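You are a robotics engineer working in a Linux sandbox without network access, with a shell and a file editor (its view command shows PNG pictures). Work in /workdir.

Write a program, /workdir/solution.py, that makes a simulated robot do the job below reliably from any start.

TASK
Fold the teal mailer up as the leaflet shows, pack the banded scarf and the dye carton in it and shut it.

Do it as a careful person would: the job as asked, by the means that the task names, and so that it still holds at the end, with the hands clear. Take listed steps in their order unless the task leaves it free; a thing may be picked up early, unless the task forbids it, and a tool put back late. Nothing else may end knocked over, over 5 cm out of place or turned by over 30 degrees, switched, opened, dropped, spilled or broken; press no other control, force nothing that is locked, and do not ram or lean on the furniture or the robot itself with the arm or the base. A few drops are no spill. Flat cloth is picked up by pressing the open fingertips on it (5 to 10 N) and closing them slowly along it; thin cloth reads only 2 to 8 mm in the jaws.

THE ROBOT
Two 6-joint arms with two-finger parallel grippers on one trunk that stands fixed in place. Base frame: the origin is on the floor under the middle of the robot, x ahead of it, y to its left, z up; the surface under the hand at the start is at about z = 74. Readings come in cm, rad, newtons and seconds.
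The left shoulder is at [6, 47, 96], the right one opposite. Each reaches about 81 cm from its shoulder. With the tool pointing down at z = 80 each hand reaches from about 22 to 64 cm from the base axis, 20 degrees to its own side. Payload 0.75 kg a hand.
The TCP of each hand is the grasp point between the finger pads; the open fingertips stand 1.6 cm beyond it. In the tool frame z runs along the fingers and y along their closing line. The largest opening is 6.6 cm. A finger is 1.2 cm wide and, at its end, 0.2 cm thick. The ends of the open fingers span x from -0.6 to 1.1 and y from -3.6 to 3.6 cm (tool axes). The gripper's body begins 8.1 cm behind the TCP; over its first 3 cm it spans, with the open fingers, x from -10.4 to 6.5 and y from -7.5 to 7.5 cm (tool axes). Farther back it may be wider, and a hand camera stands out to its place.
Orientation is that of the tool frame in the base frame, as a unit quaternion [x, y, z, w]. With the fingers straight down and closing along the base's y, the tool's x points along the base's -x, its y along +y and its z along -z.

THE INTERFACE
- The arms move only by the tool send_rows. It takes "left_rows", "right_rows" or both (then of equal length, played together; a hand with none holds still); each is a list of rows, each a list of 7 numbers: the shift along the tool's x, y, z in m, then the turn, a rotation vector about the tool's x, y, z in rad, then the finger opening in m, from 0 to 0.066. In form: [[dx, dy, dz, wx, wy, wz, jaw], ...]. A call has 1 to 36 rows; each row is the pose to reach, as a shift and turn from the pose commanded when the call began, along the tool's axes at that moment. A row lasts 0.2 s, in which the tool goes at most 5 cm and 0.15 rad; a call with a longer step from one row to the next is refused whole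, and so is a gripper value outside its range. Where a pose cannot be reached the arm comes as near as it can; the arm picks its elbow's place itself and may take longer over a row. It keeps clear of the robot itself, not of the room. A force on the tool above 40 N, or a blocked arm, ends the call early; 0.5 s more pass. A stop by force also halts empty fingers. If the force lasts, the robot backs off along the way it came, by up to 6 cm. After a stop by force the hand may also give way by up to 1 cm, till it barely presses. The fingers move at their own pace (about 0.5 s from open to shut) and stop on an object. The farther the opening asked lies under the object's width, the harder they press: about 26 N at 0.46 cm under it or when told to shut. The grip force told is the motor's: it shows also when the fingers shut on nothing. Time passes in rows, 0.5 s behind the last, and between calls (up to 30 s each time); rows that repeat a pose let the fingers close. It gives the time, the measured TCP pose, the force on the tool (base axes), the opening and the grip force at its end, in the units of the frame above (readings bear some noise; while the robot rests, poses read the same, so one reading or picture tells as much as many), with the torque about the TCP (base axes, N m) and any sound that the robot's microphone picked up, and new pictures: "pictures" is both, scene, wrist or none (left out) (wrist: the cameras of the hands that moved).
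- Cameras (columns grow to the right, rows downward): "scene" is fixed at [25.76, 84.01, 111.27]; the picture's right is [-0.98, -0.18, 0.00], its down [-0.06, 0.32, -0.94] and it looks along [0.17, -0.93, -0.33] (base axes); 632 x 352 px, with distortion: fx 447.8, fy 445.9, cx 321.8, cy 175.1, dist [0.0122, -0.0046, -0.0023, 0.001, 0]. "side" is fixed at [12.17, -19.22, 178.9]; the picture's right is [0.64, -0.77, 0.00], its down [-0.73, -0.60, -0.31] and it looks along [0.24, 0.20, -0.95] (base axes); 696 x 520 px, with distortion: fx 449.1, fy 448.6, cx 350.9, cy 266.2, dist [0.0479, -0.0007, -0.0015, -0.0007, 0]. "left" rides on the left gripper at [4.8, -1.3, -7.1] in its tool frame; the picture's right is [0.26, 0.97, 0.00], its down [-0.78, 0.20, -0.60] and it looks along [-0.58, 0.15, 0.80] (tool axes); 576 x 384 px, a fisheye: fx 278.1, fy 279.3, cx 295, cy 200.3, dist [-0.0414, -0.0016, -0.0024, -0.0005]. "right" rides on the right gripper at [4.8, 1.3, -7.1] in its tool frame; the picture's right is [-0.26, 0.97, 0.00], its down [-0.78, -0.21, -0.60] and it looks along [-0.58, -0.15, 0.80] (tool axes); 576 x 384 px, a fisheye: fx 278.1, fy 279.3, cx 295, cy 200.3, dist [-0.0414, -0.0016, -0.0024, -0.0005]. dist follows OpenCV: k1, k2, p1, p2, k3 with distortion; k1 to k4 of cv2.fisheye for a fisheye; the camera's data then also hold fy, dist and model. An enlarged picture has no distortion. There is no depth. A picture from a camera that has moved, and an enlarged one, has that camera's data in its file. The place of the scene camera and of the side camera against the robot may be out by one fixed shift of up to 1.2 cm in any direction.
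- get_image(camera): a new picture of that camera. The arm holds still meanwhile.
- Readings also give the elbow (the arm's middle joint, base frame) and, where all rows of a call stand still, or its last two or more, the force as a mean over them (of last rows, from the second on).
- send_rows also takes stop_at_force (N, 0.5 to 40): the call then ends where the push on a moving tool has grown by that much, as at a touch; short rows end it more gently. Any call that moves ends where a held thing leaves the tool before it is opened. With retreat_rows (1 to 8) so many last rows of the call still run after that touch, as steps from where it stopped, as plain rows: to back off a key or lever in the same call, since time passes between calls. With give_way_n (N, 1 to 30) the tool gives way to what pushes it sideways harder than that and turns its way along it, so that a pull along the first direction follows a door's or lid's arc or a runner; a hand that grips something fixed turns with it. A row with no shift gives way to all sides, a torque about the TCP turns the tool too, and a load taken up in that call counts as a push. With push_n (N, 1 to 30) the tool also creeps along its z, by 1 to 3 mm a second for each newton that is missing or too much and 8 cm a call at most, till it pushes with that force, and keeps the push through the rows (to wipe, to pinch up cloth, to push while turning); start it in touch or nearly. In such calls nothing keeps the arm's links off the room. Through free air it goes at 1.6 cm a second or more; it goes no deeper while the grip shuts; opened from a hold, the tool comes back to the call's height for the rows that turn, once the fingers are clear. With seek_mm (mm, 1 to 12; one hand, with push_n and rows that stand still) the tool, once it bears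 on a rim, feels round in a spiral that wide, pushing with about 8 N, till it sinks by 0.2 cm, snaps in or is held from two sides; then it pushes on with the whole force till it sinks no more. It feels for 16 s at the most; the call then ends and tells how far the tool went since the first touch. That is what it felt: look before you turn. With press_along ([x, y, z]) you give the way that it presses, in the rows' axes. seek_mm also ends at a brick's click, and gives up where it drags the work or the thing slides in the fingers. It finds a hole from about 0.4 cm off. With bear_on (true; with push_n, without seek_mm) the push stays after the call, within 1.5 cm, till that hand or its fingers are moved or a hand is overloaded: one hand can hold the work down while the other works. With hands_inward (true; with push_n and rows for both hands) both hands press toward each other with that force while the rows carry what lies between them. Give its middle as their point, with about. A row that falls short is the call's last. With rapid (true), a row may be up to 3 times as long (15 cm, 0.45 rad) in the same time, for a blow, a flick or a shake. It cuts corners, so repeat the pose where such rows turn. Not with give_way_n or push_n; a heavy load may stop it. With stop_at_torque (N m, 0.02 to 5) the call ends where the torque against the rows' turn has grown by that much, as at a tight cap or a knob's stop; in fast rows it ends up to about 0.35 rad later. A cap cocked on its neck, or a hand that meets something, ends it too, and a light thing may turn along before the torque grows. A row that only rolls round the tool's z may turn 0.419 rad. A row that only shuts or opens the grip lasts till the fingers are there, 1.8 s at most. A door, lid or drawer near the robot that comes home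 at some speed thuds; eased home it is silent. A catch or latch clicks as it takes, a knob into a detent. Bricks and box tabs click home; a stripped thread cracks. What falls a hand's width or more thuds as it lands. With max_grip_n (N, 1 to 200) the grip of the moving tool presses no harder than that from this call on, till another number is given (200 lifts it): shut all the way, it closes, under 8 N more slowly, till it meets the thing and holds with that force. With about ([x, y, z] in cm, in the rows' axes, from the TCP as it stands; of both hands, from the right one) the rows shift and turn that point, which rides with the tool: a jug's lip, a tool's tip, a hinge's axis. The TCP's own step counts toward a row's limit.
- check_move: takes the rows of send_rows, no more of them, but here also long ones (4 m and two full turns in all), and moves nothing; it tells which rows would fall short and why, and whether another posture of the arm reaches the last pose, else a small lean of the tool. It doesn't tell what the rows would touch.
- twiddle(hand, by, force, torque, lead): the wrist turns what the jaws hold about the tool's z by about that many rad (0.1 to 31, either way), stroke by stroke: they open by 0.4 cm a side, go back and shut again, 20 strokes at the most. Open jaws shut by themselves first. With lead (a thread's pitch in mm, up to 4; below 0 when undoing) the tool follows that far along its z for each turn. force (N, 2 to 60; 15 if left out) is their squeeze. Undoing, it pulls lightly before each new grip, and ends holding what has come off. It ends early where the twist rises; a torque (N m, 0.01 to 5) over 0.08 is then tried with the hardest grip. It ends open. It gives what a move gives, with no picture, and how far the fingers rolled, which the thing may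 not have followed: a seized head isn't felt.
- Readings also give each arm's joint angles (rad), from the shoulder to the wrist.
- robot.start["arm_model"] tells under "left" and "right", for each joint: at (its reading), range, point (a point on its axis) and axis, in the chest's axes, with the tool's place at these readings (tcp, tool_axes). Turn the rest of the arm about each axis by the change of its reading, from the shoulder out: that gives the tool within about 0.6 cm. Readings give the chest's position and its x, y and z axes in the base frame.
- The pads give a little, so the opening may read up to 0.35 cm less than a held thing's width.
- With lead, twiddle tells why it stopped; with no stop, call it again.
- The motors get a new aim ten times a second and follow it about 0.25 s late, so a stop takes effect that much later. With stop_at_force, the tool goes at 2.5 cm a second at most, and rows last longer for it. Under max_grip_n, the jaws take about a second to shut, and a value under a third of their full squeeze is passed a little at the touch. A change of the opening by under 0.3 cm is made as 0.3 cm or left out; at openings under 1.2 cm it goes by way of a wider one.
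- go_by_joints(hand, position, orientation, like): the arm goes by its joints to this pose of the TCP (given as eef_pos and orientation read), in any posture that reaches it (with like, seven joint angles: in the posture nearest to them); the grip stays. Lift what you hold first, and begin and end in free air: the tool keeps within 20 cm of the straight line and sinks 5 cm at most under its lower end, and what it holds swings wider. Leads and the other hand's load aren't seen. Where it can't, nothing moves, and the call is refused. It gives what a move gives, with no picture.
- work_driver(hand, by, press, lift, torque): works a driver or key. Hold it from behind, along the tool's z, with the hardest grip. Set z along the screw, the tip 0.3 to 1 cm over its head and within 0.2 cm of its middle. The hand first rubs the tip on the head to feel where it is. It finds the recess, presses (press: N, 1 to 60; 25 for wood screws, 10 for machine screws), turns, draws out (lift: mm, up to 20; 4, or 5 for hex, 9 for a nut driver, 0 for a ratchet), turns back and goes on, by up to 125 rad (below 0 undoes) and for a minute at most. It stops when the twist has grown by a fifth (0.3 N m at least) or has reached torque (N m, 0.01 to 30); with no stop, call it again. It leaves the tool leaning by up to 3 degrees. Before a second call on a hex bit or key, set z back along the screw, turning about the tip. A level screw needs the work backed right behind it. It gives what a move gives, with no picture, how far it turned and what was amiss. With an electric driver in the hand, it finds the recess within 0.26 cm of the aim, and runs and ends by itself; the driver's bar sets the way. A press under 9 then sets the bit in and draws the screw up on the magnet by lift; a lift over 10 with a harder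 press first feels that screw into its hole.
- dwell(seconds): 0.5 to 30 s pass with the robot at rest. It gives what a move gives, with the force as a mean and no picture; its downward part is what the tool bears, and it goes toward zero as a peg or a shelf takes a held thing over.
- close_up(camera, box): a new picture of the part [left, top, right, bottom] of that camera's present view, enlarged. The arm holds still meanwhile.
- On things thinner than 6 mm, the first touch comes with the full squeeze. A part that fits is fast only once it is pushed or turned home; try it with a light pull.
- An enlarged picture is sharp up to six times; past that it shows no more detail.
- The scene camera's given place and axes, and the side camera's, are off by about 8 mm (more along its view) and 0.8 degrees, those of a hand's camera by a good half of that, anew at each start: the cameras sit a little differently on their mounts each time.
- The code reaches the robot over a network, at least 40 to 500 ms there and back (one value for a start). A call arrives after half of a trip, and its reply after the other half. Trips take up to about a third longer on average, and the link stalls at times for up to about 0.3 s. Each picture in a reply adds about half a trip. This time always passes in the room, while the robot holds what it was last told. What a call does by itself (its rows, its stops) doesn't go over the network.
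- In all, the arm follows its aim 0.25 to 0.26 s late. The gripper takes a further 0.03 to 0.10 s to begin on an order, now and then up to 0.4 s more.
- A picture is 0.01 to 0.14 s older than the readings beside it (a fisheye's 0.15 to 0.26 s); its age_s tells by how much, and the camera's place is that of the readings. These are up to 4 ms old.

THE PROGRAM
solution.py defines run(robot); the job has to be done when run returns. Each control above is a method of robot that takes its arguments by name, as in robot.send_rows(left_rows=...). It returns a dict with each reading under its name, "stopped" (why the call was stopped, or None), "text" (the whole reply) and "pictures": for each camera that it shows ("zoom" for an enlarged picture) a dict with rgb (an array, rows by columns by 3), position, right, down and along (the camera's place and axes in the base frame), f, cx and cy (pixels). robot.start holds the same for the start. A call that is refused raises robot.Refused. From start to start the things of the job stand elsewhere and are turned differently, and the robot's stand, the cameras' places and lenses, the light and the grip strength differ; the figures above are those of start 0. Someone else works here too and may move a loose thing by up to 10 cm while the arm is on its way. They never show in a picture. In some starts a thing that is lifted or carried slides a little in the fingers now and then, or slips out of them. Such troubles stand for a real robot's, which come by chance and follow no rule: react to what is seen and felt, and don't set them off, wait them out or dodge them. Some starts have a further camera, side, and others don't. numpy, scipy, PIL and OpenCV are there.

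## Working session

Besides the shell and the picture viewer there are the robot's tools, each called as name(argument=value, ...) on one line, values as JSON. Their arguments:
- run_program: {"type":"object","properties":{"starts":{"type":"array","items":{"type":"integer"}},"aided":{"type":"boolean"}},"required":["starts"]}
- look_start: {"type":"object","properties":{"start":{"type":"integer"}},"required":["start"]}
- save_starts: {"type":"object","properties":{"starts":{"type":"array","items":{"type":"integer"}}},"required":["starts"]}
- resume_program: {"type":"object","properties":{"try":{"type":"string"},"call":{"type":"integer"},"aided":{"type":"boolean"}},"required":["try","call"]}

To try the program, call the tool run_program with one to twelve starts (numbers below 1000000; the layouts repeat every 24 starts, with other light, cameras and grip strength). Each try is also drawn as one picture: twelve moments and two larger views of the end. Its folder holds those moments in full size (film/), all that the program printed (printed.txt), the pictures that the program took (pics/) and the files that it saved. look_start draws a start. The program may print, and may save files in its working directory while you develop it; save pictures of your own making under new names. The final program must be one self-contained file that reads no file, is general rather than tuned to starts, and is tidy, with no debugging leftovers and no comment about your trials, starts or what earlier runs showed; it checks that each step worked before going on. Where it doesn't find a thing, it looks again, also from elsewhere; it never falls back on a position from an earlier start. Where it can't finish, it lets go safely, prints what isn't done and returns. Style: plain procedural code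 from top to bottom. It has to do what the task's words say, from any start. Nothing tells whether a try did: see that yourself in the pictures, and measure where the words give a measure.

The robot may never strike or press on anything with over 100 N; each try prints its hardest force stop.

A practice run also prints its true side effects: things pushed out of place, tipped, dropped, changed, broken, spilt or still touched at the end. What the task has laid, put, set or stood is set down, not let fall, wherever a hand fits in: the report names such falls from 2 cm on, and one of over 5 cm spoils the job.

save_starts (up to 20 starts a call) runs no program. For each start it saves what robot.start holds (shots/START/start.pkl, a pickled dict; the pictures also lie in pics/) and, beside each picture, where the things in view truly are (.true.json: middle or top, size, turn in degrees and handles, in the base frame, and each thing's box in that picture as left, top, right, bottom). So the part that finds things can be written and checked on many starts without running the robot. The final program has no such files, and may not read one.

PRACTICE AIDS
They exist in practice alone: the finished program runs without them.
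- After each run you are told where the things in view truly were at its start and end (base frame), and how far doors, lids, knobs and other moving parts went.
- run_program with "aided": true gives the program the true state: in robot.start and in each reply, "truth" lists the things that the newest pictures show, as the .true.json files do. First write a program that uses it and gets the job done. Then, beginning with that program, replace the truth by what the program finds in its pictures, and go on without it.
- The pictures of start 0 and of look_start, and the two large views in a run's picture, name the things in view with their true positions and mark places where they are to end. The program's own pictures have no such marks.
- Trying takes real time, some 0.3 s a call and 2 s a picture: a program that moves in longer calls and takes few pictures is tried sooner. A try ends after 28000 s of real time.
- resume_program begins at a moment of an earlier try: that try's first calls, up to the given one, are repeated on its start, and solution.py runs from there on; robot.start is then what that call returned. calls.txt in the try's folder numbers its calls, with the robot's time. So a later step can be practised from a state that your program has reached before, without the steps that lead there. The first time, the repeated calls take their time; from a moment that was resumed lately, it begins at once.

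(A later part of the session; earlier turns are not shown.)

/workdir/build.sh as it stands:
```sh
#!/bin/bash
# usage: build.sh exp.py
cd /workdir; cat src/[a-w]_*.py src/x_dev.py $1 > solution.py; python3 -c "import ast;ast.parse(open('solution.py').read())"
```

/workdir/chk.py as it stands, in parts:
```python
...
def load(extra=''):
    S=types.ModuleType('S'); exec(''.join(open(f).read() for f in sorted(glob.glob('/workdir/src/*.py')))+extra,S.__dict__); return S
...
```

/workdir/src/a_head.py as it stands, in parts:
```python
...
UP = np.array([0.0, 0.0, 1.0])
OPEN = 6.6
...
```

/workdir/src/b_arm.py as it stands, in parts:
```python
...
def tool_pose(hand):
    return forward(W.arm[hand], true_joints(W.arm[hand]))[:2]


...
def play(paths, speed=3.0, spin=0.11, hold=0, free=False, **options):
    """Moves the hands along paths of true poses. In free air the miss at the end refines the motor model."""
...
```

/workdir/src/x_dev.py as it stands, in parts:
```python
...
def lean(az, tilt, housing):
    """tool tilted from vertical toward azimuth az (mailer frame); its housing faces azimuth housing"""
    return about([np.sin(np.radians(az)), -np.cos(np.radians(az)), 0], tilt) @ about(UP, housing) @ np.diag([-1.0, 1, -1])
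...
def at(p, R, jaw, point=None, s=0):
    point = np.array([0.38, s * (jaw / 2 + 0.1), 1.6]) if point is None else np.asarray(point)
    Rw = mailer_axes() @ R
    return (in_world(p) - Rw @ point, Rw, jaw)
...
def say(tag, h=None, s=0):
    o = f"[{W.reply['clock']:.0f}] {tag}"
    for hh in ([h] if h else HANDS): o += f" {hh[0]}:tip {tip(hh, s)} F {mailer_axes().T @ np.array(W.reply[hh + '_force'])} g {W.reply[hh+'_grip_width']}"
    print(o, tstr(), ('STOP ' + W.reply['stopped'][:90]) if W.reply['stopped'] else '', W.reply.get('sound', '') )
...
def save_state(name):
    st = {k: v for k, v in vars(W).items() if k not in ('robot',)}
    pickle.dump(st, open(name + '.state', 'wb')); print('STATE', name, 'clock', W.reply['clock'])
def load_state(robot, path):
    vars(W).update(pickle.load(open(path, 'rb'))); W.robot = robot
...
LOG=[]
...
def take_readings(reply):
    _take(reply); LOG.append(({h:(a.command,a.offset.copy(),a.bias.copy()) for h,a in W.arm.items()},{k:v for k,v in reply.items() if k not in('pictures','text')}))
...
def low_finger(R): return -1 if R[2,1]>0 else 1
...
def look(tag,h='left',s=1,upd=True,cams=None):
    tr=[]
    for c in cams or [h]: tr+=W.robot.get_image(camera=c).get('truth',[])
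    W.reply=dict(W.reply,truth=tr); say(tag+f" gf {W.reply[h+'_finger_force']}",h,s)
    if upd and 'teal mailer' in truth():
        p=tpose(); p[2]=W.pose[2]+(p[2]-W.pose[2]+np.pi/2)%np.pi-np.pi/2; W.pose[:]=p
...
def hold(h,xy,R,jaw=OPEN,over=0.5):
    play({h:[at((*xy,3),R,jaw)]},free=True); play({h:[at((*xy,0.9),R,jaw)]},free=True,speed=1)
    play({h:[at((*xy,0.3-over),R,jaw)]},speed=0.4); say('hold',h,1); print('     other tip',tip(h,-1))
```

```bash
cd /workdir && cat exp/e6.py; echo ------; cat exp/e7.py; echo -----; cat d1.py; cat last.sh; grep -h -E "down|closed|lifted|pinch|releas" runs/01[3-6]_start7/printed.txt | cut -c1-200 | head -24
```

```text
def run(robot):
  try:
    load_state(robot,'/workdir/runs/014_start7/end.state'); take_readings(robot.start)
    h='left'; Y=-8.3
    def look(tag): 
        peek(tag,h,0,'left')
    def arc(a,r): return (-9-r*np.cos(np.radians(a)),Y,0.15+r*np.sin(np.radians(a)))
    L=lean(0,50,90)
    def rel(tag,top):
        play({h:[at(arc(a,3.8),L,0.0) for a in range(top,29,-15)]+[at((-15.5,Y,0.7),L,0.0)]},speed=2); look(tag)
    rel('rel 153',100)
    robot.dwell(seconds=20); look('+20')
    play({h:[at((-13,Y,0.7),L,0.0)]+[at(arc(a,3.8),L,0.0) for a in range(15,151,15)]},speed=2); look('at 150')
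    robot.dwell(seconds=20); rel('rel 150 after 20 s',150)
    Y=8.3
    play({h:[at((-16,-8.3,5),L,0.0),at((-16,Y,5),L,0.0),at((-15.5,Y,1.2),L,0.0)]},free=True)
    play({h:[at((-15.2,Y,0.25),L,0.0)]},speed=0.5); look('down')
    for top in (30,60,90,120):
        play({h:[at((-13,Y,0.3),L,0.0)]+[at(arc(a,3.8),L,0.0) for a in range(15,top+1,15)]},speed=1.5); look(f'at {top}')
        play({h:[at(arc(a,3.8),L,0.0) for a in range(top,14,-15)]+[at((-15.5,Y,0.35),L,0.0)]},speed=2); look(f'rel {top}')
    save_state('end')
  finally: pickle.dump((robot.start,LOG),open('log.pkl','wb'))
------
def run(robot):
  try:
    load_state(robot,'/workdir/runs/015_start7/end.state'); take_readings(robot.start)
    h='left'; Y=8.3
    def look(tag): 
        peek(tag,h,0,'left')
    def arc(a,r): return (-9-r*np.cos(np.radians(a)),Y,0.15+r*np.sin(np.radians(a)))
    L=lean(0,50,90)
    def go(top):
        play({h:[at((-13,Y,0.6),L,0.0)]+[at(arc(a,3.8),L,0.0) for a in list(range(15,top,15))+[top]]},speed=2)
    def rel(tag,top):
        play({h:[at(arc(a,3.8),L,0.0) for a in range(top,29,-15)]+[at((-15.5,Y,0.7),L,0.0)]},speed=2); look(tag)
    for n,t in ((1,10),(1,30),(3,30)):
        go(120)
        for k in range(n): robot.dwell(seconds=t)
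        look('held'); rel(f'after {n*t}',120)
    go(150); L=lean(0,30,90)
    play({h:[at(arc(165,3.8),L,0.0),at(arc(176,3.8),L,0.0)]},speed=0.7); look('flat')
    play({h:[at(arc(150,3.8),L,0.0)]}); L=lean(0,50,90); rel('after flat',150)
    L=lean(0,15,90)
    play({h:[at((-15,Y,8),L,0.0),at((-5,Y,8),L,0.0),at((-5,Y,2.5),L,0.0)]+[at(arc(a,3.8),L,0.0) for a in range(135,29,-15)]},speed=2); look('reverse 30')
    play({h:[at(arc(a,3.8),L,0.0) for a in range(30,136,15)]},speed=2); look('after reverse')
    save_state('end')
  finally: pickle.dump((robot.start,LOG),open('log.pkl','wb'))
-----
from chk import *
S=load(); A=S.about; X=np.array([1.,0,0])
def page(phi,x,r,dive,yaw,lag,jaw,gap=0):
    R=A(X,phi)@A(S.UP,-yaw)@S.lean(0,90-dive,90); R=R@A((0,0,1),-lag)
    p=np.array([x,5.65,0.15])+A(X,phi)@np.array([0,r,-0.25-gap])
    return S.at(p,R,jaw,s=1)
for pose in ((34,17,-90),(34,8,-90),(36,14,-75)):
    setup(S,7,pose); print(pose)
    H=S.at((14,0,0.3),S.lean(150,20,150),4.0)
    walk(S,'right',[('hold',H,{})])
    it=[('lift',S.at((-13.6,17.8,0),S.lean(0,20,90),6.0,s=1),{})]
    for phi,x,r,dive,yaw,lag,jaw,w in ((0,-8.8,12,33,0,0,6.6,30),(10,-7.3,11.5,25,5,0,6.6,22),(25,-7,10,10,10,0,6.6,20),(45,-7,8.5,0,15,0,6.6,18),(70,-7,7,-8,15,0,6.6,18),(90,-7,6.2,-12,15,5,6.6,18),(120,-7,5.5,-25,15,25,6.6,18),(145,-7,5.3,-32,15,40,6.6,18)):
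        it.append((str(phi),page(phi,x,r,dive,yaw,lag,jaw),{'back':phi,'left wing':w}))
    walk(S,'left',it,H)
cv2.imwrite('pics/t.png',np.vstack([draw(S,[p,H],a) for t,p,a in it[1::2]+it[-1:]]))
#!/bin/bash
ls -d /workdir/runs/* | sort | tail -${1:-1} | head -1
[196] down l:tip [-15.09   8.1    0.14] F [-2.97 -4.42  5.7 ] g 0.0 lbe=7 | M [-0.09  0.11  0.1 ] yaw 0 tilt 0  
```

```bash
cd /workdir && cat exp/e4.py; echo; echo -----; cat exp/e5.py | head -20; for r in 010 011 012 013; do echo == $r; cut -c1-170 runs/${r}_start7/printed.txt | head -14; done
```

```text
def run(robot):
  try:
    load_state(robot,'/workdir/runs/009_start7/cal.state'); take_readings(robot.start)
    h='left'
    def look(tag): 
        peek(tag,h,1,'left'); print('      anchor',tip(h,-1),'gf',W.reply.get('left_finger_force'))
        if 'teal mailer' in truth(): W.pose[:2]=truth()['teal mailer']['centre'][:2]
    play({'right':[at((16,0,14),lean(150,25,170),OPEN)]},free=True)
    for Y,top in ((8.3,35),(-8.3,55)):
        def P(phi,jaw,ax=-7.8,z=0.3,cj=None):
            R=about((0,1,0),phi)@lean(0,0,90); p,Rw,_=at((ax,Y,z),R,jaw,s=-1); return (p,Rw,jaw if cj is None else cj)
        play({'left':[P(-3,OPEN,z=5)]},free=True)
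        play({h:[P(-3,OPEN,z=1.0)]},free=True,speed=1.5)
        play({h:[P(-2,OPEN,z=-0.15)]},speed=0.4); look('down')
        def st(phi):
            a=np.radians(phi); e=np.array([1.1+5.17*np.cos(a),5.17*np.sin(a)-0.1]); j=np.linalg.norm(e)-0.1
            return P(np.degrees(np.arctan2(e[1],e[0])),j,z=-0.15,cj=3.5)
        play({h:[P(-2,6.2,z=-0.15,cj=3.5)]},hold=3,max_grip_n=4); look('closed')
        play({h:[st(p) for p in range(5,top+1,5)]},speed=1,spin=0.1); look(f'rot {top}')
        robot.dwell(seconds=3); look('+3')
        p,R,_=st(top); play({h:[(p+UP*0.6,R,OPEN),(p+UP*0.6,R,OPEN),(p+UP*0.6,R,OPEN),(p+UP*5,R,OPEN)]},speed=1); look('released')
        robot.dwell(seconds=5); look('+5')
    save_state('pinched')
  finally: pickle.dump((robot.start,LOG),open('log.pkl','wb'))

-----
def run(robot):
  try:
    load_state(robot,'/workdir/runs/011_start7/pinched.state'); take_readings(robot.start)
    h='left'; Y=-8.3
    def look(tag): 
        peek(tag,h,0,'left')
        if 'teal mailer' in truth(): W.pose[:]=tpose()
    def arc(a,r): return (-9-r*np.cos(np.radians(a)),Y,0.15+r*np.sin(np.radians(a)))
    L=lean(0,50,90); R=lean(150,20,170)
    play({h:[at((-16.5,Y,6),L,0.0)],'right':[at((7,-2,3),R,0.0)]},free=True,max_grip_n=200)
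    play({h:[at((-16,Y,0.7),L,0.0)],'right':[at((7,-2,1),R,0.0)]},free=True,speed=1.5); say('above','right')
    play({'right':[at((7,-2,-0.1),R,0.0)]},speed=0.4); say('held','right'); look('before')
    play({h:[at((-13.5,Y,0.6),L,0.0)]},speed=1); look('under')
    a0=10
    for top in (30,60,90,110,130,150):
        play({h:[at(arc(a,3.8),L,0.0) for a in range(a0,top+1,10)]},speed=1.5); look(f'at {top}')
        a0=max(10,top-50)
        play({h:[at(arc(a,3.8),L,0.0) for a in range(top,a0-1,-10)]},speed=2); look(f'rel {top}')
    robot.dwell(seconds=30); look('+30')
    save_state('end')
== 010
[32] above l:tip [-14.61   8.34   0.59] F [0.34 0.48 3.9 ] g 6.6  | M [0.  0.  0.1] yaw -0 tilt 0  
[34] down l:tip [-14.55   8.4    0.23] F [-2.79 -2.4  16.1 ] g 6.6  | M [0.  0.  0.1] yaw -0 tilt 0  
      anchor [-7.76  8.41  0.6 ] gf 0.1
[36] closed l:tip [-14.4    8.36   0.08] F [-13.36 -12.23  13.  ] g 6.29  | M [ 0.1  -0.01  0.1 ] yaw -0 tilt 0  
      anchor [-7.92  8.44  0.43] gf 3.2
[38] rot 15 l:tip [-13.87   8.4    1.48] F [-8.69 -7.57  6.5 ] g 5.89 lbe=15 | M [0.31 0.08 0.2 ] yaw -0 tilt 0  
      anchor [-7.89  8.44  0.36] gf 2.9
[41] rot 30 l:tip [-13.32   8.38   2.54] F [-10.09  -8.87   7.2 ] g 5.42 lbe=2 | M [0.31 0.08 0.2 ] yaw -0 tilt 0  
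      anchor [-8.16  8.4   0.3 ] gf 0.1
[43] rot 50 l:tip [-12.19   8.34   3.75] F [-13.95  -9.48   5.  ] g 5.12 lbe=2 | M [0.41 0.07 0.2 ] yaw -0 tilt 0  
      anchor [-8.12  8.32  0.32] gf 0.1
STATE pinched clock 43.2
[45] released l:tip [-12.87   8.12   7.52] F [13.4  11.43 -5.8 ] g 6.6 lbe=3 | M [0.71 0.15 0.2 ] yaw -0 tilt 0  
      anchor [-7.73  8.05  3.06] gf 0.0
== 011
[35] down l:tip [-14.47   8.45   0.03] F [-8.46 -9.79 13.  ] g 6.6  | M [0.11 0.09 0.2 ] yaw -0 tilt 0  
      anchor [-7.67  8.48  0.31] gf 0.2
[37] closed l:tip [-14.23   8.6    0.13] F [ -9.69 -10.1   11.1 ] g 6.48 lbe=1 | M [0.11 0.09 0.2 ] yaw -0 tilt 0  
      anchor [-7.55  8.6   0.37] gf 5.8
[40] rot 35 l:tip [-12.25   8.47   2.53] F [-4.43 -4.18  5.4 ] g 4.37 lbe=7 | M [0.21 0.08 0.2 ] yaw -0 tilt 0  
      anchor [-8.21  8.51  0.39] gf 0.1
[40] +3 l:tip [-12.45   8.39   2.53] F [-4.43 -4.18  5.4 ] g 4.37 lbe=7 | M [0.  0.  0.1] yaw -0 tilt 0  
      anchor [-8.42  8.43  0.39] gf 0.1
[46] released l:tip [-13.62   8.18   7.29] F [-0.41 -0.17 -6.6 ] g 6.57 lbe=7 | M [0.91 0.13 0.2 ] yaw -0 tilt 0  
      anchor [-7.68  8.17  4.05] gf 0.1
[46] +5 l:tip [-14.54   8.05   7.29] F [-0.41 -0.17 -6.6 ] g 6.57 lbe=7 | M [0.  0.  0.2] yaw -0 tilt 0  
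      anchor [-8.59  8.04  4.05] gf 0.1
[57] down l:tip [-14.55  -8.37  -0.05] F [-11.75  -6.84  19.2 ] g 6.6 lbe=7 | M [0.  0.  0.2] yaw -0 tilt 0  
      anchor [-7.76 -8.23  0.23] gf 1.3
== 012
[63] before l:tip [-16.21  -8.17   0.3 ] F [2.53 3.02 3.9 ] g 0.0 lbe=7 | M [1.43 0.29 0.2 ] yaw 2 tilt 0  
[65] under l:tip [-13.72  -8.45   0.47] F [-3.84 -4.13  5.2 ] g 0.0 lbe=7 | M [0.  0.  0.2] yaw 0 tilt 0  
[66] at 30 l:tip [-12.74  -8.49   2.18] F [  0.94   2.32 -10.1 ] g 0.0 lbe=7 | M [0.  0.  0.2] yaw 0 tilt 0  
[68] rel 30 l:tip [-13.48  -8.38   0.74] F [-1.86 -4.43  6.5 ] g 0.0 lbe=7 | M [0.  0.  0.2] yaw 0 tilt 0  
[70] at 60 l:tip [-11.22  -8.52   3.69] F [-2.45 -1.36 -8.2 ] g 0.0 lbe=7 | M [0.  0.  0.2] yaw 0 tilt 0  
[72] rel 60 l:tip [-13.29  -8.36   0.71] F [-2.48 -3.57  6.8 ] g 0.0 lbe=7 | M [0.  0.  0.2] yaw 0 tilt 0  
[74] at 90 l:tip [-9.12 -8.31  4.37] F [-4.68 -3.44  0.1 ] g 0.0 lbe=7 | M [0.  0.  0.2] yaw 0 tilt 0  
[77] rel 90 l:tip [-12.87  -8.25   2.15] F [3.02 3.01 4.1 ] g 0.0 lbe=7 | M [0.  0.  0.2] yaw 0 tilt 0  
[79] at 110 l:tip [-7.92 -8.63  3.51] F [-6.27 -3.28  4.3 ] g 0.0 lbe=7 | M [0.  0.  0.2] yaw 0 tilt 0  
[82] rel 110 l:tip [-11.94  -8.3    3.11] F [2.38 1.67 4.4 ] g 0.0 lbe=7 | M [0.  0.  0.2] yaw 0 tilt 0  
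[84] at 130 l:tip [-6.58 -8.61  3.13] F [-6.52 -3.75  5.  ] g 0.0 lbe=7 | M [0.  0.  0.2] yaw 0 tilt 0  
[86] rel 130 l:tip [-10.59  -8.48   4.16] F [ 4.5   3.66 -4.1 ] g 0.0 lbe=7 | M [0.  0.  0.2] yaw 0 tilt 0  
[89] at 150 l:tip [-5.56 -8.67  2.13] F [-5.17 -3.39  6.3 ] g 0.0 lbe=7 | M [0.  0.  0.2] yaw 0 tilt 0  
[91] rel 150 l:tip [-9.06 -8.46  4.12] F [ 4.88  4.42 -8.7 ] g 0.0 lbe=7 | M [0.  0.  0.2] yaw 0 tilt 0  
== 013
[81] before l:tip [-16.04  -8.28   0.63] F [-2.71 -4.01  7.5 ] g 0.0 lbe=7 lfe=18 | M [0.  0.  0.2] yaw -0 tilt 0  
[82] under l:tip [-13.52  -8.35   0.5 ] F [-3.81 -4.03  5.7 ] g 0.0 lbe=7 lfe=18 | M [ 0.1  -0.01  0.2 ] yaw -0 tilt 0  
[84] at 30 l:tip [-12.64  -8.26   2.28] F [  2.69   5.11 -11.  ] g 0.0 lbe=7 lfe=20 | M [0.9  0.03 0.2 ] yaw 3 tilt 0  
[85] rel 30 l:tip [-13.27  -7.88   0.77] F [-2.02 -4.5   7.1 ] g 0.0 lbe=7 lfe=6 | M [0.  0.  0.1] yaw 1 tilt 0  
[88] at 60 l:tip [-11.17  -8.42   3.77] F [-2.58 -1.42 -8.3 ] g 0.0 lbe=7 lfe=14 | M [-0.01 -0.1   0.1 ] yaw 1 tilt 0  
[90] rel 60 l:tip [-13.09  -8.22   0.85] F [-4.02 -3.47  7.7 ] g 0.0 lbe=7 lfe=6 | M [0.  0.  0.2] yaw 1 tilt 0  
[92] at 90 l:tip [-8.99 -8.22  4.37] F [-3.78 -2.29 -1.8 ] g 0.0 lbe=7 lfe=14 | M [0.  0.  0.2] yaw 1 tilt 0  
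[94] rel 90 l:tip [-12.62  -8.26   2.24] F [2.56 1.21 3.9 ] g 0.0 lbe=7 lfe=14 | M [0.  0.  0.2] yaw 0 tilt 0  
[97] at 110 l:tip [-7.68 -8.48  3.71] F [-6.25 -4.29  4.7 ] g 0.0 lbe=7 lfe=14 | M [0.  0.  0.2] yaw 0 tilt 0  
[99] rel 110 l:tip [-11.7   -8.29   3.1 ] F [2.36 2.04 4.9 ] g 0.0 lbe=7 lfe=14 | M [0.  0.  0.2] yaw 0 tilt 0  
[102] at 130 l:tip [-6.33 -8.49  3.24] F [-6.65 -4.24  4.8 ] g 0.0 lbe=7 lfe=14 | M [0.  0.  0.2] yaw 0 tilt 0  
[104] rel 130 l:tip [-10.46  -8.17   4.07] F [ 4.66  2.77 -4.3 ] g 0.0 lbe=7 lfe=14 | M [0.  0.  0.2] yaw 0 tilt 0  
[106] at 150 l:tip [-5.32 -8.25  2.23] F [-5.1  -2.21  6.3 ] g 0.0 lbe=7 lfe=14 | M [0.  0.  0.2] yaw 0 tilt 0  
[109] rel 150 l:tip [-8.97 -8.25  4.3 ] F [ 6.16  4.4  -8.4 ] g 0.0 lbe=7 lfe=14 | M [0.  0.  0.2] yaw 0 tilt 0  
```

```bash
cd /workdir && cat > exp/e9.py <<'EOF'
def edge_lift(h,c,out,r,R,top=40,bite=0.5,spiral=0.3,gap=0.45):
    s=low_finger(R); c=np.array([*c,0.]); out=np.array([*out,0.])
    def P(a,rr,dz=0): return at(c+rr*(np.cos(np.radians(a))*out+np.sin(np.radians(a))*UP)+dz*UP,R,OPEN,point=[0.38,s*3.3,1.6])
    play({h:[P(0,r+gap,3)]},free=True); play({h:[P(0,r+gap,0.9)]},free=True,speed=1.2)
    play({h:[P(0,r+gap,-0.6)]},speed=0.4); say('down',h,s)
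    play({h:[P(0,r-bite,-0.6),P(0,r-bite,0.1)]},speed=0.25); say('bite',h,s)
    play({h:[P(a,r-bite-spiral*a/top,0.1) for a in range(5,top//2+1,5)]},speed=0.5); look('half',h,s,upd=False)
    play({h:[P(a,r-bite-spiral*a/top,0.1) for a in range(top//2+5,top+1,5)]},speed=0.5); look('top',h,s,upd=False)
    play({h:[P(top-4,r+1.5,0.1)]},speed=1); look('rel',h,s)
def run(robot):
  try:
    load_state(robot,'/workdir/runs/009_start7/cal.state'); take_readings(robot.start)
    h='left'
    hold('right',(12.5,0),lean(170,20,170),over=0.8); look('held',cams=['right'])
    edge_lift(h,(-16.3,0),(-1,0),6.0,lean(0,30,90))
    play({h:[at((-22,6,8),lean(0,30,90),OPEN,s=1)]},free=True)
    edge_lift(h,(-8.22,18.2),(-1,0),5.3,lean(0,30,90))
    play({h:[at((-16,10,9),lean(0,45,90),OPEN,s=1),at((-16,-8.3,9),lean(0,45,90),OPEN,s=1)]},free=True)
    edge_lift(h,(-9,-8.3),(-1,0),5.17,lean(0,45,90))
    save_state('end')
  finally: pickle.dump((robot.start,LOG),open('log.pkl','wb'))
EOF
./build.sh exp/e9.py
```

```text
(no output)
```

resume_program(try="009_start7", call=9, aided=true)

```text
start 7: the program ran to its end; ended at 73 s after 36 calls; force stops 3, the hardest at 53 N; side effects: none; picture: runs/018_start7/film.png
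truly, at the start (base frame, cm): teal mailer middle [35.8, 9.8, 74.1], turned -86.0 degrees; banded scarf middle [40.0, -25.9, 75.8], turned 88.0 degrees; teal mailer inside top [36.2, 9.9, 74.3], turned -86.0 degrees; dye carton middle [49.9, -26.9, 75.8], turned 79.0 degrees; teal mailer left outer wall middle [34.9, 22.3, 74.1], turned to -0.0 degrees (shut 90.0, open 0.0); teal mailer left back ear middle [43.6, 21.9, 74.1], turned to 0.0 degrees (shut 90.0, open 0.0); teal mailer back wall middle [44.6, 10.5, 74.1], turned to -0.0 degrees (shut 90.0, open 0.0); teal mailer left wall top middle [34.6, 25.8, 74.1], turned to 0.0 degrees (shut 90.0, open 0.0); teal mailer left front ear middle [26.3, 20.6, 74.1], turned to -0.0 degrees (shut 90.0, open 0.0); teal mailer front wall middle [27.1, 9.2, 74.1], turned to 0.0 degrees (shut 90.0, open 0.0); teal mailer left inner wall middle [34.4, 29.2, 74.1], turned to 0.0 degrees (shut 90.0, open 0.0); teal mailer left lid wing middle [52.5, 21.6, 74.1], turned to 0.0 degrees (shut 90.0, open 0.0); teal mailer lid middle [53.2, 11.1, 74.1], turned to -0.0 degrees (shut 90.0, open 0.0); goods board middle [45.0, -26.4, 74.4], turned 84.0 degrees; teal mailer right back ear middle [45.3, -1.0, 74.1], turned to 0.0 degrees (shut 90.0, open 0.0); teal mailer right outer wall middle [36.7, -2.6, 74.1], turned to -0.0 degrees (shut 90.0, open 0.0)
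truly, at the end (base frame, cm): teal mailer middle [36.4, 8.9, 74.2], turned -87.0 degrees; banded scarf middle [40.0, -25.9, 75.8], turned 88.0 degrees; teal mailer inside top [36.8, 8.9, 74.3], turned -87.0 degrees; dye carton middle [49.9, -26.9, 75.8], turned 79.0 degrees; teal mailer right outer wall middle [37.1, -3.6, 74.1], turned to -0.0 degrees (shut 90.0, open 0.0); teal mailer right wall top middle [37.3, -7.1, 74.2], turned to 0.2 degrees (shut 90.0, open 0.0); teal mailer left front ear middle [27.1, 19.9, 74.2], turned to 0.1 degrees (shut 90.0, open 0.0); teal mailer right inner wall middle [37.4, -10.5, 74.2], turned to -0.0 degrees (shut 90.0, open 0.0); teal mailer right back ear middle [45.7, -2.1, 74.2], turned to 0.0 degrees (shut 90.0, open 0.0); teal mailer right front ear middle [28.4, -3.0, 74.2], turned to 0.0 degrees (shut 90.0, open 0.0); teal mailer left outer wall middle [35.7, 21.4, 74.2], turned to 0.0 degrees (shut 90.0, open 0.0); teal mailer left wall top middle [35.5, 24.9, 74.2], turned to 0.0 degrees (shut 90.0, open 0.0); teal mailer left inner wall middle [35.3, 28.3, 74.2], turned to 0.2 degrees (shut 90.0, open 0.0); teal mailer back wall middle [45.2, 9.4, 74.2], turned to -0.0 degrees (shut 90.0, open 0.0); teal mailer front wall middle [27.6, 8.4, 74.2], turned to 0.0 degrees (shut 90.0, open 0.0); teal mailer right lid wing middle [54.4, -0.7, 74.2], turned to 0.0 degrees (shut 90.0, open 0.0)
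truly, parts that move: teal mailer left outer wall turns from 90 (shut) to 0 (open) degrees: -0 at the start, -0 to 0.8 on the way, 0 at the end; teal mailer left back ear turns from 90 (shut) to 0 (open) degrees: 0 at the start, 0 to 0 on the way, 0 at the end; teal mailer back wall turns from 90 (shut) to 0 (open) degrees: -0 at the start, -0 to -0 on the way, -0 at the end; teal mailer left wall top turns from 90 (shut) to 0 (open) degrees: 0 at the start, 0 to 7.9 on the way, 0 at the end; teal mailer left front ear turns from 90 (shut) to 0 (open) degrees: -0 at the start, -0 to 0.1 on the way, 0.1 at the end; teal mailer front wall turns from 90 (shut) to 0 (open) degrees: 0 at the start, 0 to 0 on the way, 0 at the end; teal mailer left inner wall turns from 90 (shut) to 0 (open) degrees: 0 at the start, 0 to 7.9 on the way, 0.2 at the end; teal mailer left lid wing turns from 90 (shut) to 0 (open) degrees: 0 at the start, 0 to 0 on the way, -0 at the end
[34] hold r:tip [11.74 -3.11  0.56] F [ 13.14 -11.92  14.9 ] g 6.6  | M [-0.19  0.11  0.2 ] yaw -0 tilt 0  
     other tip [12.94  3.58  0.61]
[34] held gf 0.1 l:tip [-17.17   0.5    6.33] F [-3.87 -3.42  1.7 ] g 6.6  | M [-0.19  0.11  0.2 ] yaw -0 tilt 0  
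[39] down l:tip [-22.71   0.42   0.1 ] F [-12.9  -11.46  28.3 ] g 6.54  | M [-0.09  0.11  0.2 ] yaw -0 tilt 0  
[40] bite l:tip [-22.71   0.64   0.11] F [-0.35  0.63  4.2 ] g 6.57  | M [0.02 0.2  0.2 ] yaw -0 tilt 0 STOP stopped in row 5 (left hand): the force on the tool passed its limit at 41 N (the readings 
[42] half gf 0.3 l:tip [-22.     0.1    1.72] F [-6.95 -0.38 -7.  ] g 6.6 liw=8 low=1 lwt=8 | M [0.51 0.06 0.1 ] yaw 1 tilt 0  
[44] top gf 0.1 l:tip [-20.41  -0.16   3.23] F [-0.55 -1.96 -7.  ] g 6.6  | M [0.71 0.05 0.2 ] yaw 1 tilt 0  
[45] rel gf 0.0 l:tip [-22.49  -0.03   4.31] F [ 3.58  7.65 -7.1 ] g 6.6  | M [0.71 0.05 0.2 ] yaw 1 tilt 0  
[52] down l:tip [-13.97  18.33   0.34] F [ -9.39 -15.85  19.2 ] g 6.57  | M [0.  0.  0.2] yaw 0 tilt 0  
[54] bite l:tip [-12.99  18.34   0.27] F [ 0.8   4.65 -4.2 ] g 6.6  | M [0.24 0.48 0.2 ] yaw -3 tilt 0  
[55] half gf 0.1 l:tip [-12.58  18.16   1.24] F [ 1.82  4.86 -6.1 ] g 6.6  | M [0.24 0.48 0.1 ] yaw -3 tilt 0  
[57] top gf 0.0 l:tip [-11.78  18.13   2.45] F [-0.43 -1.47 -6.1 ] g 6.6  | M [0.24 0.48 0.1 ] yaw -3 tilt 0  
[59] rel gf 0.1 l:tip [-13.77  18.05   3.51] F [ 6.15 12.02 -6.  ] g 6.6  | M [0.24 0.48 0.1 ] yaw -3 tilt 0  
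[66] down l:tip [-14.62  -8.4   -0.02] F [-3.19  0.41  6.1 ] g 6.51  | M [0.  0.  0.1] yaw 0 tilt 0 STOP stopped in row 4 (left hand): the force on the tool passed its limit at 40 N (the readings 
[67] bite l:tip [-14.61  -8.23  -0.03] F [ 1.48 -0.55  2.7 ] g 6.6  | M [0.  0.  0.1] yaw 0 tilt 0 STOP stopped in row 4 (left hand): the force on the tool passed its limit at 53 N (the readings 
[69] half gf 0.1 l:tip [-13.45  -8.47   1.43] F [-2.33 -0.72 -8.4 ] g 6.6  | M [ 0.2  -0.11  0.2 ] yaw 1 tilt 0  
[71] top gf 0.1 l:tip [-12.53  -8.61   2.64] F [-2.04 -1.03 -7.1 ] g 6.6  | M [ 0.2  -0.11  0.2 ] yaw 1 tilt 0  
[72] rel gf 0.1 l:tip [-14.67  -8.35   3.81] F [ 4.68  4.94 -8.5 ] g 6.6  | M [ 0.2  -0.11  0.2 ] yaw 1 tilt 0  
STATE end clock 72.5
```

```bash
cd /workdir && cat > an5.py <<'EOF'
import sys,pickle,numpy as np
np.set_printoptions(precision=2,suppress=True,linewidth=200)
from scipy.spatial.transform import Rotation as Ro
st,L=pickle.load(open(sys.argv[1]+'/log.pkl','rb'))
a,b=int(sys.argv[2]),int(sys.argv[3])
for i,(c,r) in list(enumerate(L))[a:b]:
    print(i,f"{r['clock']:.1f}",*[f"{h[0]} pos {np.array(r[h+'_eef_pos'])} cmd-pos {c[h][0][0]-np.array(r[h+'_eef_pos'])} F {np.array(r[h+'_force'])}" for h in ('left','right')])
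EOF
python3 an5.py runs/018_start7 1 24
```

```text
1 31.0 l pos [34.44 22.54 81.65] cmd-pos [ 0.32 -0.29  0.36] F [-4.3  4.9  2.4] r pos [37.15 -3.47 78.8 ] cmd-pos [0.39 0.37 0.69] F [ -9.3 -10.8   2.5]
2 32.2 l pos [34.46 22.52 81.66] cmd-pos [ 0.3  -0.27  0.35] F [-3.6  3.4  1.3] r pos [37.2  -3.42 76.65] cmd-pos [0.31 0.44 0.62] F [-6.6 -7.5  4.4]
3 33.7 l pos [34.48 22.51 81.67] cmd-pos [ 0.28 -0.26  0.34] F [-3.7  3.6  1.7] r pos [37.41 -3.04 76.34] cmd-pos [ 0.06  0.29 -0.43] F [-10.9 -14.   14.9]
4 36.1 l pos [33.84 30.89 79.4 ] cmd-pos [-0.04  0.01 -0.  ] F [ 1.4 -1.3  3.4] r pos [37.42 -2.98 76.35] cmd-pos [ 0.05  0.23 -0.44] F [ -7.9 -11.9  14.1]
5 37.2 l pos [34.54 30.9  77.5 ] cmd-pos [ 0.56 -0.18  0.22] F [-6.8  2.   4.7] r pos [37.43 -2.96 76.36] cmd-pos [ 0.04  0.21 -0.45] F [ -7.8 -11.3  13.8]
6 38.6 l pos [34.61 30.44 76.72] cmd-pos [ 0.18 -0.13 -0.55] F [-12.4  12.   28.3] r pos [37.47 -2.97 76.31] cmd-pos [ 0.    0.22 -0.4 ] F [ -6.7 -10.   13.8]
7 40.1 l pos [34.88 30.42 76.74] cmd-pos [-0.   -1.22  1.35] F [0.6 0.4 4.2] r pos [37.48 -2.98 76.33] cmd-pos [-0.01  0.23 -0.42] F [ 0.4 -1.1  4.2]
8 42.0 l pos [34.37 29.59 78.54] cmd-pos [ 0.87 -0.94  1.54] F [-0.9  6.9 -7. ] r pos [37.6  -3.02 76.39] cmd-pos [-0.13  0.27 -0.48] F [ 1.9 -1.   3. ]
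9 43.9 l pos [34.21 28.05 80.05] cmd-pos [ 1.07 -0.43  1.58] F [-2.   0.4 -7. ] r pos [37.61 -3.01 76.4 ] cmd-pos [-0.14  0.26 -0.49] F [ 0.7 -0.8  0.6]
10 45.4 l pos [33.95 30.5  80.92] cmd-pos [ 0.5  -0.06  1.24] F [ 7.9 -3.  -7.1] r pos [37.6  -3.01 76.4 ] cmd-pos [-0.13  0.26 -0.49] F [ 0.6 -0.4  1.2]
11 46.9 l pos [40.15 29.66 84.18] cmd-pos [0.65 0.07 0.65] F [-8.8  1.4  1.6] r pos [37.6 -3.  76.4] cmd-pos [-0.13  0.25 -0.49] F [0.9 0.9 1. ]
12 48.8 l pos [52.41 22.33 78.91] cmd-pos [ 0.97 -0.25  1.04] F [-11.2   4.6   2.8] r pos [37.59 -2.99 76.4 ] cmd-pos [-0.12  0.24 -0.49] F [1.4 1.4 1.5]
13 49.9 l pos [53.11 22.07 77.15] cmd-pos [1.02 0.05 1.06] F [-10.8   3.8   3.9] r pos [37.59 -2.99 76.4 ] cmd-pos [-0.12  0.24 -0.49] F [ 0.7 -0.7  0.8]
14 51.5 l pos [53.21 22.45 76.68] cmd-pos [ 0.68  0.14 -0.19] F [-16.6   8.   19.2] r pos [37.59 -2.98 76.4 ] cmd-pos [-0.12  0.23 -0.49] F [1.5 0.9 0.7]
15 53.6 l pos [53.17 21.19 76.72] cmd-pos [ 0.98 -0.29  2.67] F [ 4.7 -0.4 -4.2] r pos [37.57 -2.97 76.4 ] cmd-pos [-0.1   0.22 -0.49] F [ 1.5 -0.3  1.6]
16 55.3 l pos [53.13 20.72 77.96] cmd-pos [ 1.24 -0.31  3.27] F [ 5.  -1.4 -6.1] r pos [37.57 -2.97 76.4 ] cmd-pos [-0.1   0.22 -0.49] F [1.  0.8 1. ]
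17 57.0 l pos [53.18 19.88 79.19] cmd-pos [ 1.2  -0.37  3.38] F [-1.5  0.3 -6.1] r pos [37.56 -2.96 76.37] cmd-pos [-0.09  0.21 -0.46] F [ 0.3 -0.1  2.2]
18 58.6 l pos [52.93 22.4  80.09] cmd-pos [0.91 0.13 2.82] F [12.5 -5.1 -6. ] r pos [37.55 -2.96 76.37] cmd-pos [-0.08  0.21 -0.46] F [ 0.4 -0.2  0.8]
19 61.8 l pos [27.44 23.56 86.31] cmd-pos [ 0.28 -0.19  0.92] F [ 7.9 -3.  -5.2] r pos [37.55 -2.95 76.37] cmd-pos [-0.08  0.2  -0.46] F [ 0.4 -0.8  0.8]
20 63.1 l pos [26.98 22.11 79.88] cmd-pos [ 0.77 -0.34  0.31] F [-5.6  4.2  3.9] r pos [37.55 -2.95 76.37] cmd-pos [-0.08  0.2  -0.46] F [ 0.6 -0.3  0.3]
21 64.2 l pos [27.05 22.35 77.8 ] cmd-pos [ 0.91 -0.4   0.37] F [-5.5  2.   6.1] r pos [37.55 -2.95 76.37] cmd-pos [-0.08  0.2  -0.46] F [ 0.2 -0.7  0.2]
22 65.9 l pos [26.92 22.08 77.02] cmd-pos [ 0.63 -0.45 -0.33] F [0.3 3.2 6.1] r pos [37.55 -2.95 76.37] cmd-pos [-0.08  0.2  -0.46] F [-1.9 -1.9 -1. ]
23 67.3 l pos [27.03 21.99 77.07] cmd-pos [ 0.21 -0.92  1.05] F [-0.5 -1.5  2.7] r pos [37.55 -2.95 76.38] cmd-pos [-0.08  0.2  -0.47] F [-1.6 -1.2 -0.5]
```

```bash
cd /workdir && ls runs/018_start7/pics | tr '\n' ' '; python3 - <<'EOF'
import cv2,numpy as np,glob
f=sorted(glob.glob('/workdir/runs/018_start7/pics/*left.png'))
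ims=[cv2.resize(cv2.imread(x)[60:300,200:560],None,fx=1.2,fy=1.2) for x in f[:6]]
cv2.imwrite('/workdir/pics/t.png',np.vstack([np.hstack(ims[:3]),np.hstack(ims[3:])]))
EOF
```

```text
014_left.json 014_left.png 014_right.json 014_right.png 019_right.json 019_right.png 027_left.json 027_left.png 029_left.json 029_left.png 031_left.json 031_left.png 040_left.json 040_left.png 042_left.json 042_left.png 044_left.json 044_left.png 053_left.json 053_left.png 055_left.json 055_left.png 058_left.json 058_left.png 
```

View /workdir/pics/t.png

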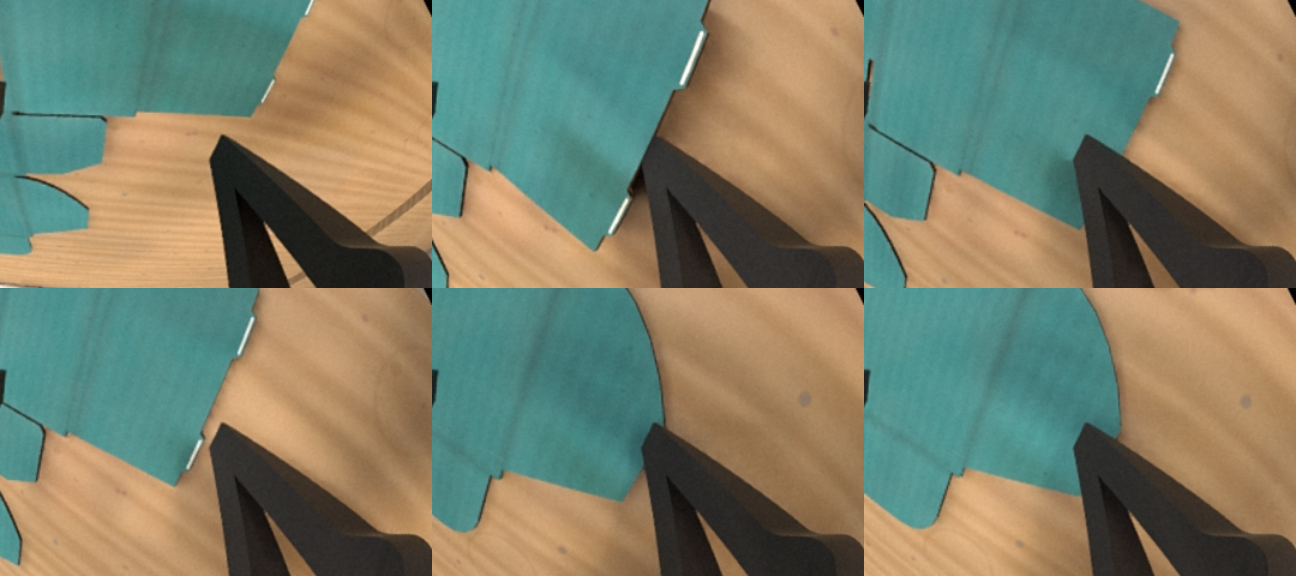

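```bash
cd /workdir && cat >> src/x_dev.py <<'EOF'

def shifted(pose,d): return (pose[0]+np.asarray(d,float),*pose[1:])
def touch(h,pose,lag=0.25):
    """lower onto pose until the tool lags its goal; returns the height error"""
    play({h:[shifted(pose,2.5*UP)]},free=True); play({h:[shifted(pose,0.9*UP)]},free=True,speed=1.2)
    dz=-0.05
    while dz>-1:
        play({h:[shifted(pose,dz*UP)]},speed=0.4)
        z=tool_pose(h)[0][2]-pose[0][2]
        if z-dz>0.16: break
        dz-=0.2
    print(f'   touch z {z:.2f} dz {dz:.2f}')
    return z
EOF
cat > exp/e10.py <<'EOF'
def edge_lift(h,c,out,r,R,top=40,bite=0.5,spiral=0.2,gap=0.4):
    s=low_finger(R); c=np.array([*c,0.]); out=np.array([*out,0.])
    def P(a,rr,dz=0,jaw=OPEN): return at(c+rr*(np.cos(np.radians(a))*out+np.sin(np.radians(a))*UP)+dz*UP,R,jaw,point=[0.38,s*jaw/2,1.6])
    z=touch(h,P(0,r+gap)); say('down',h,s)
    j=OPEN-2*(gap+bite)
    play({h:[P(0,r-bite,z-0.3,j)]},hold=3); look('bite',h,s,upd=False)
    for a0,a1 in ((0,10),(10,25),(25,top)):
        play({h:[P(a,r-bite-spiral*a/top,z,j) for a in range(a0+5,a1+1,5)]},speed=0.5); look(f'{a1}',h,s,upd=False)
    play({h:[P(top-4,r+1.5,z)]},speed=1); look('rel',h,s)
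def run(robot):
  try:
    load_state(robot,'/workdir/runs/009_start7/cal.state'); take_readings(robot.start)
    h='left'
    hold('right',(12.5,0),lean(170,20,170),over=0.8); look('held',cams=['right'])
    edge_lift(h,(-16.3,0),(-1,0),6.0,lean(0,8,90))
    play({h:[at((-22,6,8),lean(0,8,90),OPEN,s=1)]},free=True)
    edge_lift(h,(-8.22,18.2),(-1,0),5.3,lean(0,8,90))
    play({h:[at((-16,10,9),lean(0,15,90),OPEN,s=1),at((-16,-8.3,9),lean(0,15,90),OPEN,s=1)]},free=True)
    edge_lift(h,(-9,-8.3),(-1,0),5.17,lean(0,20,90))
    save_state('end')
  finally: pickle.dump((robot.start,LOG),open('log.pkl','wb'))
EOF
./build.sh exp/e10.py
```

```text
(no output)
```

resume_program(try="009_start7", call=9, aided=true)

```text
start 7: the program ran to its end; ended at 74 s after 45 calls; force stops 0; side effects: order box right side is still touched; picture: runs/019_start7/film.png
truly, at the start (base frame, cm): teal mailer middle [35.8, 9.8, 74.1], turned -86.0 degrees; banded scarf middle [40.0, -25.9, 75.8], turned 88.0 degrees; teal mailer inside top [36.2, 9.9, 74.3], turned -86.0 degrees; dye carton middle [49.9, -26.9, 75.8], turned 79.0 degrees; teal mailer left outer wall middle [34.9, 22.3, 74.1], turned to -0.0 degrees (shut 90.0, open 0.0); teal mailer left back ear middle [43.6, 21.9, 74.1], turned to 0.0 degrees (shut 90.0, open 0.0); teal mailer back wall middle [44.6, 10.5, 74.1], turned to -0.0 degrees (shut 90.0, open 0.0); teal mailer left wall top middle [34.6, 25.8, 74.1], turned to 0.0 degrees (shut 90.0, open 0.0); teal mailer left front ear middle [26.3, 20.6, 74.1], turned to -0.0 degrees (shut 90.0, open 0.0); teal mailer front wall middle [27.1, 9.2, 74.1], turned to 0.0 degrees (shut 90.0, open 0.0); teal mailer left inner wall middle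 [34.4, 29.2, 74.1], turned to 0.0 degrees (shut 90.0, open 0.0); teal mailer left lid wing middle [52.5, 21.6, 74.1], turned to 0.0 degrees (shut 90.0, open 0.0); teal mailer lid middle [53.2, 11.1, 74.1], turned to -0.0 degrees (shut 90.0, open 0.0); goods board middle [45.0, -26.4, 74.4], turned 84.0 degrees; teal mailer right back ear middle [45.3, -1.0, 74.1], turned to 0.0 degrees (shut 90.0, open 0.0); teal mailer right outer wall middle [36.7, -2.6, 74.1], turned to -0.0 degrees (shut 90.0, open 0.0)
truly, at the end (base frame, cm): teal mailer middle [36.5, 10.2, 74.2], turned -87.0 degrees; banded scarf middle [40.0, -25.9, 75.8], turned 88.0 degrees; teal mailer inside top [36.9, 10.2, 74.3], turned -87.0 degrees; dye carton middle [49.9, -26.9, 75.8], turned 79.0 degrees; teal mailer right outer wall middle [37.1, -2.3, 74.1], turned to -0.0 degrees (shut 90.0, open 0.0); teal mailer right wall top middle [37.3, -5.8, 74.1], turned to 0.6 degrees (shut 90.0, open 0.0); teal mailer left front ear middle [27.3, 21.2, 74.7], turned to 12.1 degrees (shut 90.0, open 0.0); teal mailer right inner wall middle [37.4, -9.2, 74.2], turned to 0.0 degrees (shut 90.0, open 0.0); teal mailer right front ear middle [28.4, -1.7, 74.2], turned to 1.4 degrees (shut 90.0, open 0.0); teal mailer right back ear middle [45.7, -0.9, 74.2], turned to 1.3 degrees (shut 90.0, open 0.0); teal mailer left outer wall middle [35.9, 22.7, 74.2], turned to 0.1 degrees (shut 90.0, open 0.0); teal mailer left wall top middle [35.8, 26.1, 74.2], turned to -1.4 degrees (shut 90.0, open 0.0); teal mailer left inner wall middle [35.6, 29.6, 74.3], turned to 3.6 degrees (shut 90.0, open 0.0); teal mailer front wall middle [27.7, 9.8, 74.2], turned to 0.0 degrees (shut 90.0, open 0.0); teal mailer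 back wall middle [45.3, 10.6, 74.2], turned to -0.0 degrees (shut 90.0, open 0.0); teal mailer right lid wing middle [54.5, 0.5, 74.2], turned to 0.2 degrees (shut 90.0, open 0.0)
truly, parts that move: teal mailer left outer wall turns from 90 (shut) to 0 (open) degrees: -0 at the start, -0 to 2.7 on the way, 0.1 at the end; teal mailer left back ear turns from 90 (shut) to 0 (open) degrees: 0 at the start, 0 to 0 on the way, -0 at the end; teal mailer back wall turns from 90 (shut) to 0 (open) degrees: -0 at the start, -0 to 0.5 on the way, -0 at the end; teal mailer left wall top turns from 90 (shut) to 0 (open) degrees: 0 at the start, -1.5 to 14.3 on the way, -1.4 at the end; teal mailer left front ear turns from 90 (shut) to 0 (open) degrees: -0 at the start, -0.1 to 35.3 on the way, 12.1 at the end; teal mailer front wall turns from 90 (shut) to 0 (open) degrees: 0 at the start, 0 to 0.2 on the way, 0 at the end; teal mailer left inner wall turns from 90 (shut) to 0 (open) degrees: 0 at the start, -0.3 to 20.8 on the way, 3.6 at the end; teal mailer left lid wing turns from 90 (shut) to 0 (open) degrees: 0 at the start, -0.1 to 2.5 on the way, 1.1 at the end
-0 tilt 0  
   touch z 0.20 dz -0.05
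[38] down l:tip [-22.85   0.01   0.19] F [-5.21 -3.69 15.8 ] g 6.6  | M [-0.1   0.01  0.2 ] yaw -1 tilt 0  
[40] bite gf 5.4 l:tip [-22.16  -0.02   0.17] F [-13.72  -5.92  20.3 ] g 4.99 rwt=1 | M [0.  0.  0.2] yaw -1 tilt 0  
[41] 10 gf 4.4 l:tip [-22.29   0.02   0.94] F [-10.04  -1.3   -7.9 ] g 4.93 liw=2 low=3 lwt=2 rwt=1 | M [0.01 0.1  0.2 ] yaw -1 tilt 0  
[43] 25 gf 4.6 l:tip [-22.1   -0.06   2.25] F [-9.89 -1.91 -7.4 ] g 4.93 liw=11 lwt=11 rwt=1 | M [0.01 0.1  0.1 ] yaw -1 tilt 0  
[44] 40 gf 4.6 l:tip [-21.45   0.08   3.52] F [-12.55  -2.6   -2.8 ] g 4.93 liw=21 lwt=14 rwt=1 | M [0.01 0.1  0.1 ] yaw -1 tilt 0  
[46] rel gf 0.0 l:tip [-22.45   0.17   4.54] F [ 6.42  7.41 -6.2 ] g 6.6 liw=4 lwt=-2 rwt=1 | M [0.01 0.1  0.2 ] yaw -1 tilt 0  
   touch z 0.38 dz -0.05
[51] down l:tip [-13.9   18.19   0.36] F [-0.3   0.02 10.7 ] g 6.6 rwt=1 | M [0.01 0.1  0.2 ] yaw 0 tilt 0  
[53] bite gf 0.2 l:tip [-13.29  18.38   0.38] F [ 0.92  3.14 12.  ] g 4.8 rwt=1 | M [0.01 0.2  0.2 ] yaw -1 tilt 0  
[54] 10 gf 0.7 l:tip [-13.5   18.1    0.56] F [ 3.03  7.51 -5.8 ] g 4.8 llw=2 rbe=1 rfe=1 row=2 rwt=1 | M [0.03 0.4  0.4 ] yaw -2 tilt 1  
[56] 25 gf 0.1 l:tip [-12.68  18.07   1.72] F [-1.61 -1.49 -5.9 ] g 4.8 llw=1 rbe=1 rfe=1 rwt=1 | M [0.03 0.5  0.2 ] yaw -2 tilt 0  
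[58] 40 gf 0.1 l:tip [-11.91  18.11   2.87] F [ 0.67  2.46 -6.2 ] g 4.8 llw=1 rbe=1 rfe=1 rwt=1 | M [0.03 0.5  0.2 ] yaw -2 tilt 0  
[59] rel gf 0.1 l:tip [-13.9   18.17   3.84] F [ 7.89 13.98 -5.8 ] g 6.6 llw=1 rbe=1 rfe=1 rwt=1 | M [0.03 0.5  0.2 ] yaw -2 tilt 0  
   touch z 0.22 dz -0.05
[66] down l:tip [-14.57  -8.3    0.17] F [-5.1   0.08 15.  ] g 6.6 liw=4 lwt=-1 rbe=1 rfe=1 rwt=1 | M [0.  0.  0.2] yaw 0 tilt 0  
[67] bite gf 3.7 l:tip [-13.85  -8.37   0.13] F [-17.14  -9.41  25.9 ] g 4.9 liw=4 lwt=-1 rbe=1 rfe=1 rwt=1 | M [-0.  -0.1  0.2] yaw 1 tilt 0  
[69] 10 gf 5.5 l:tip [-14.22  -8.44   0.4 ] F [-10.18  -2.25  -8.2 ] g 4.96 lfe=6 liw=4 lwt=-1 rbe=1 rfe=1 rwt=1 | M [-0.  -0.1  0.2] yaw 1 tilt 0  
[70] 25 gf 6.1 l:tip [-14.01  -8.45   1.48] F [-13.56  -4.43  -5.1 ] g 4.96 lfe=19 liw=4 lwt=-1 rbe=1 rfe=1 rwt=1 | M [-0.  -0.1  0.2] yaw 1 tilt 0  
[72] 40 gf 5.8 l:tip [-13.31  -8.34   2.82] F [-18.32  -5.96   2.6 ] g 4.99 lfe=35 liw=4 lwt=-1 rbe=1 rfe=1 rwt=1 | M [-0.  -0.1  0.1] yaw 1 tilt 0  
[73] rel gf 0.1 l:tip [-14.27  -8.14   4.13] F [ 6.    5.69 -7.3 ] g 6.57 lfe=12 liw=4 lwt=-1 rbe=1 rfe=1 rwt=1 | M [-0.  -0.1  0.2] yaw 1 tilt 0  
STATE end clock 73.2
```

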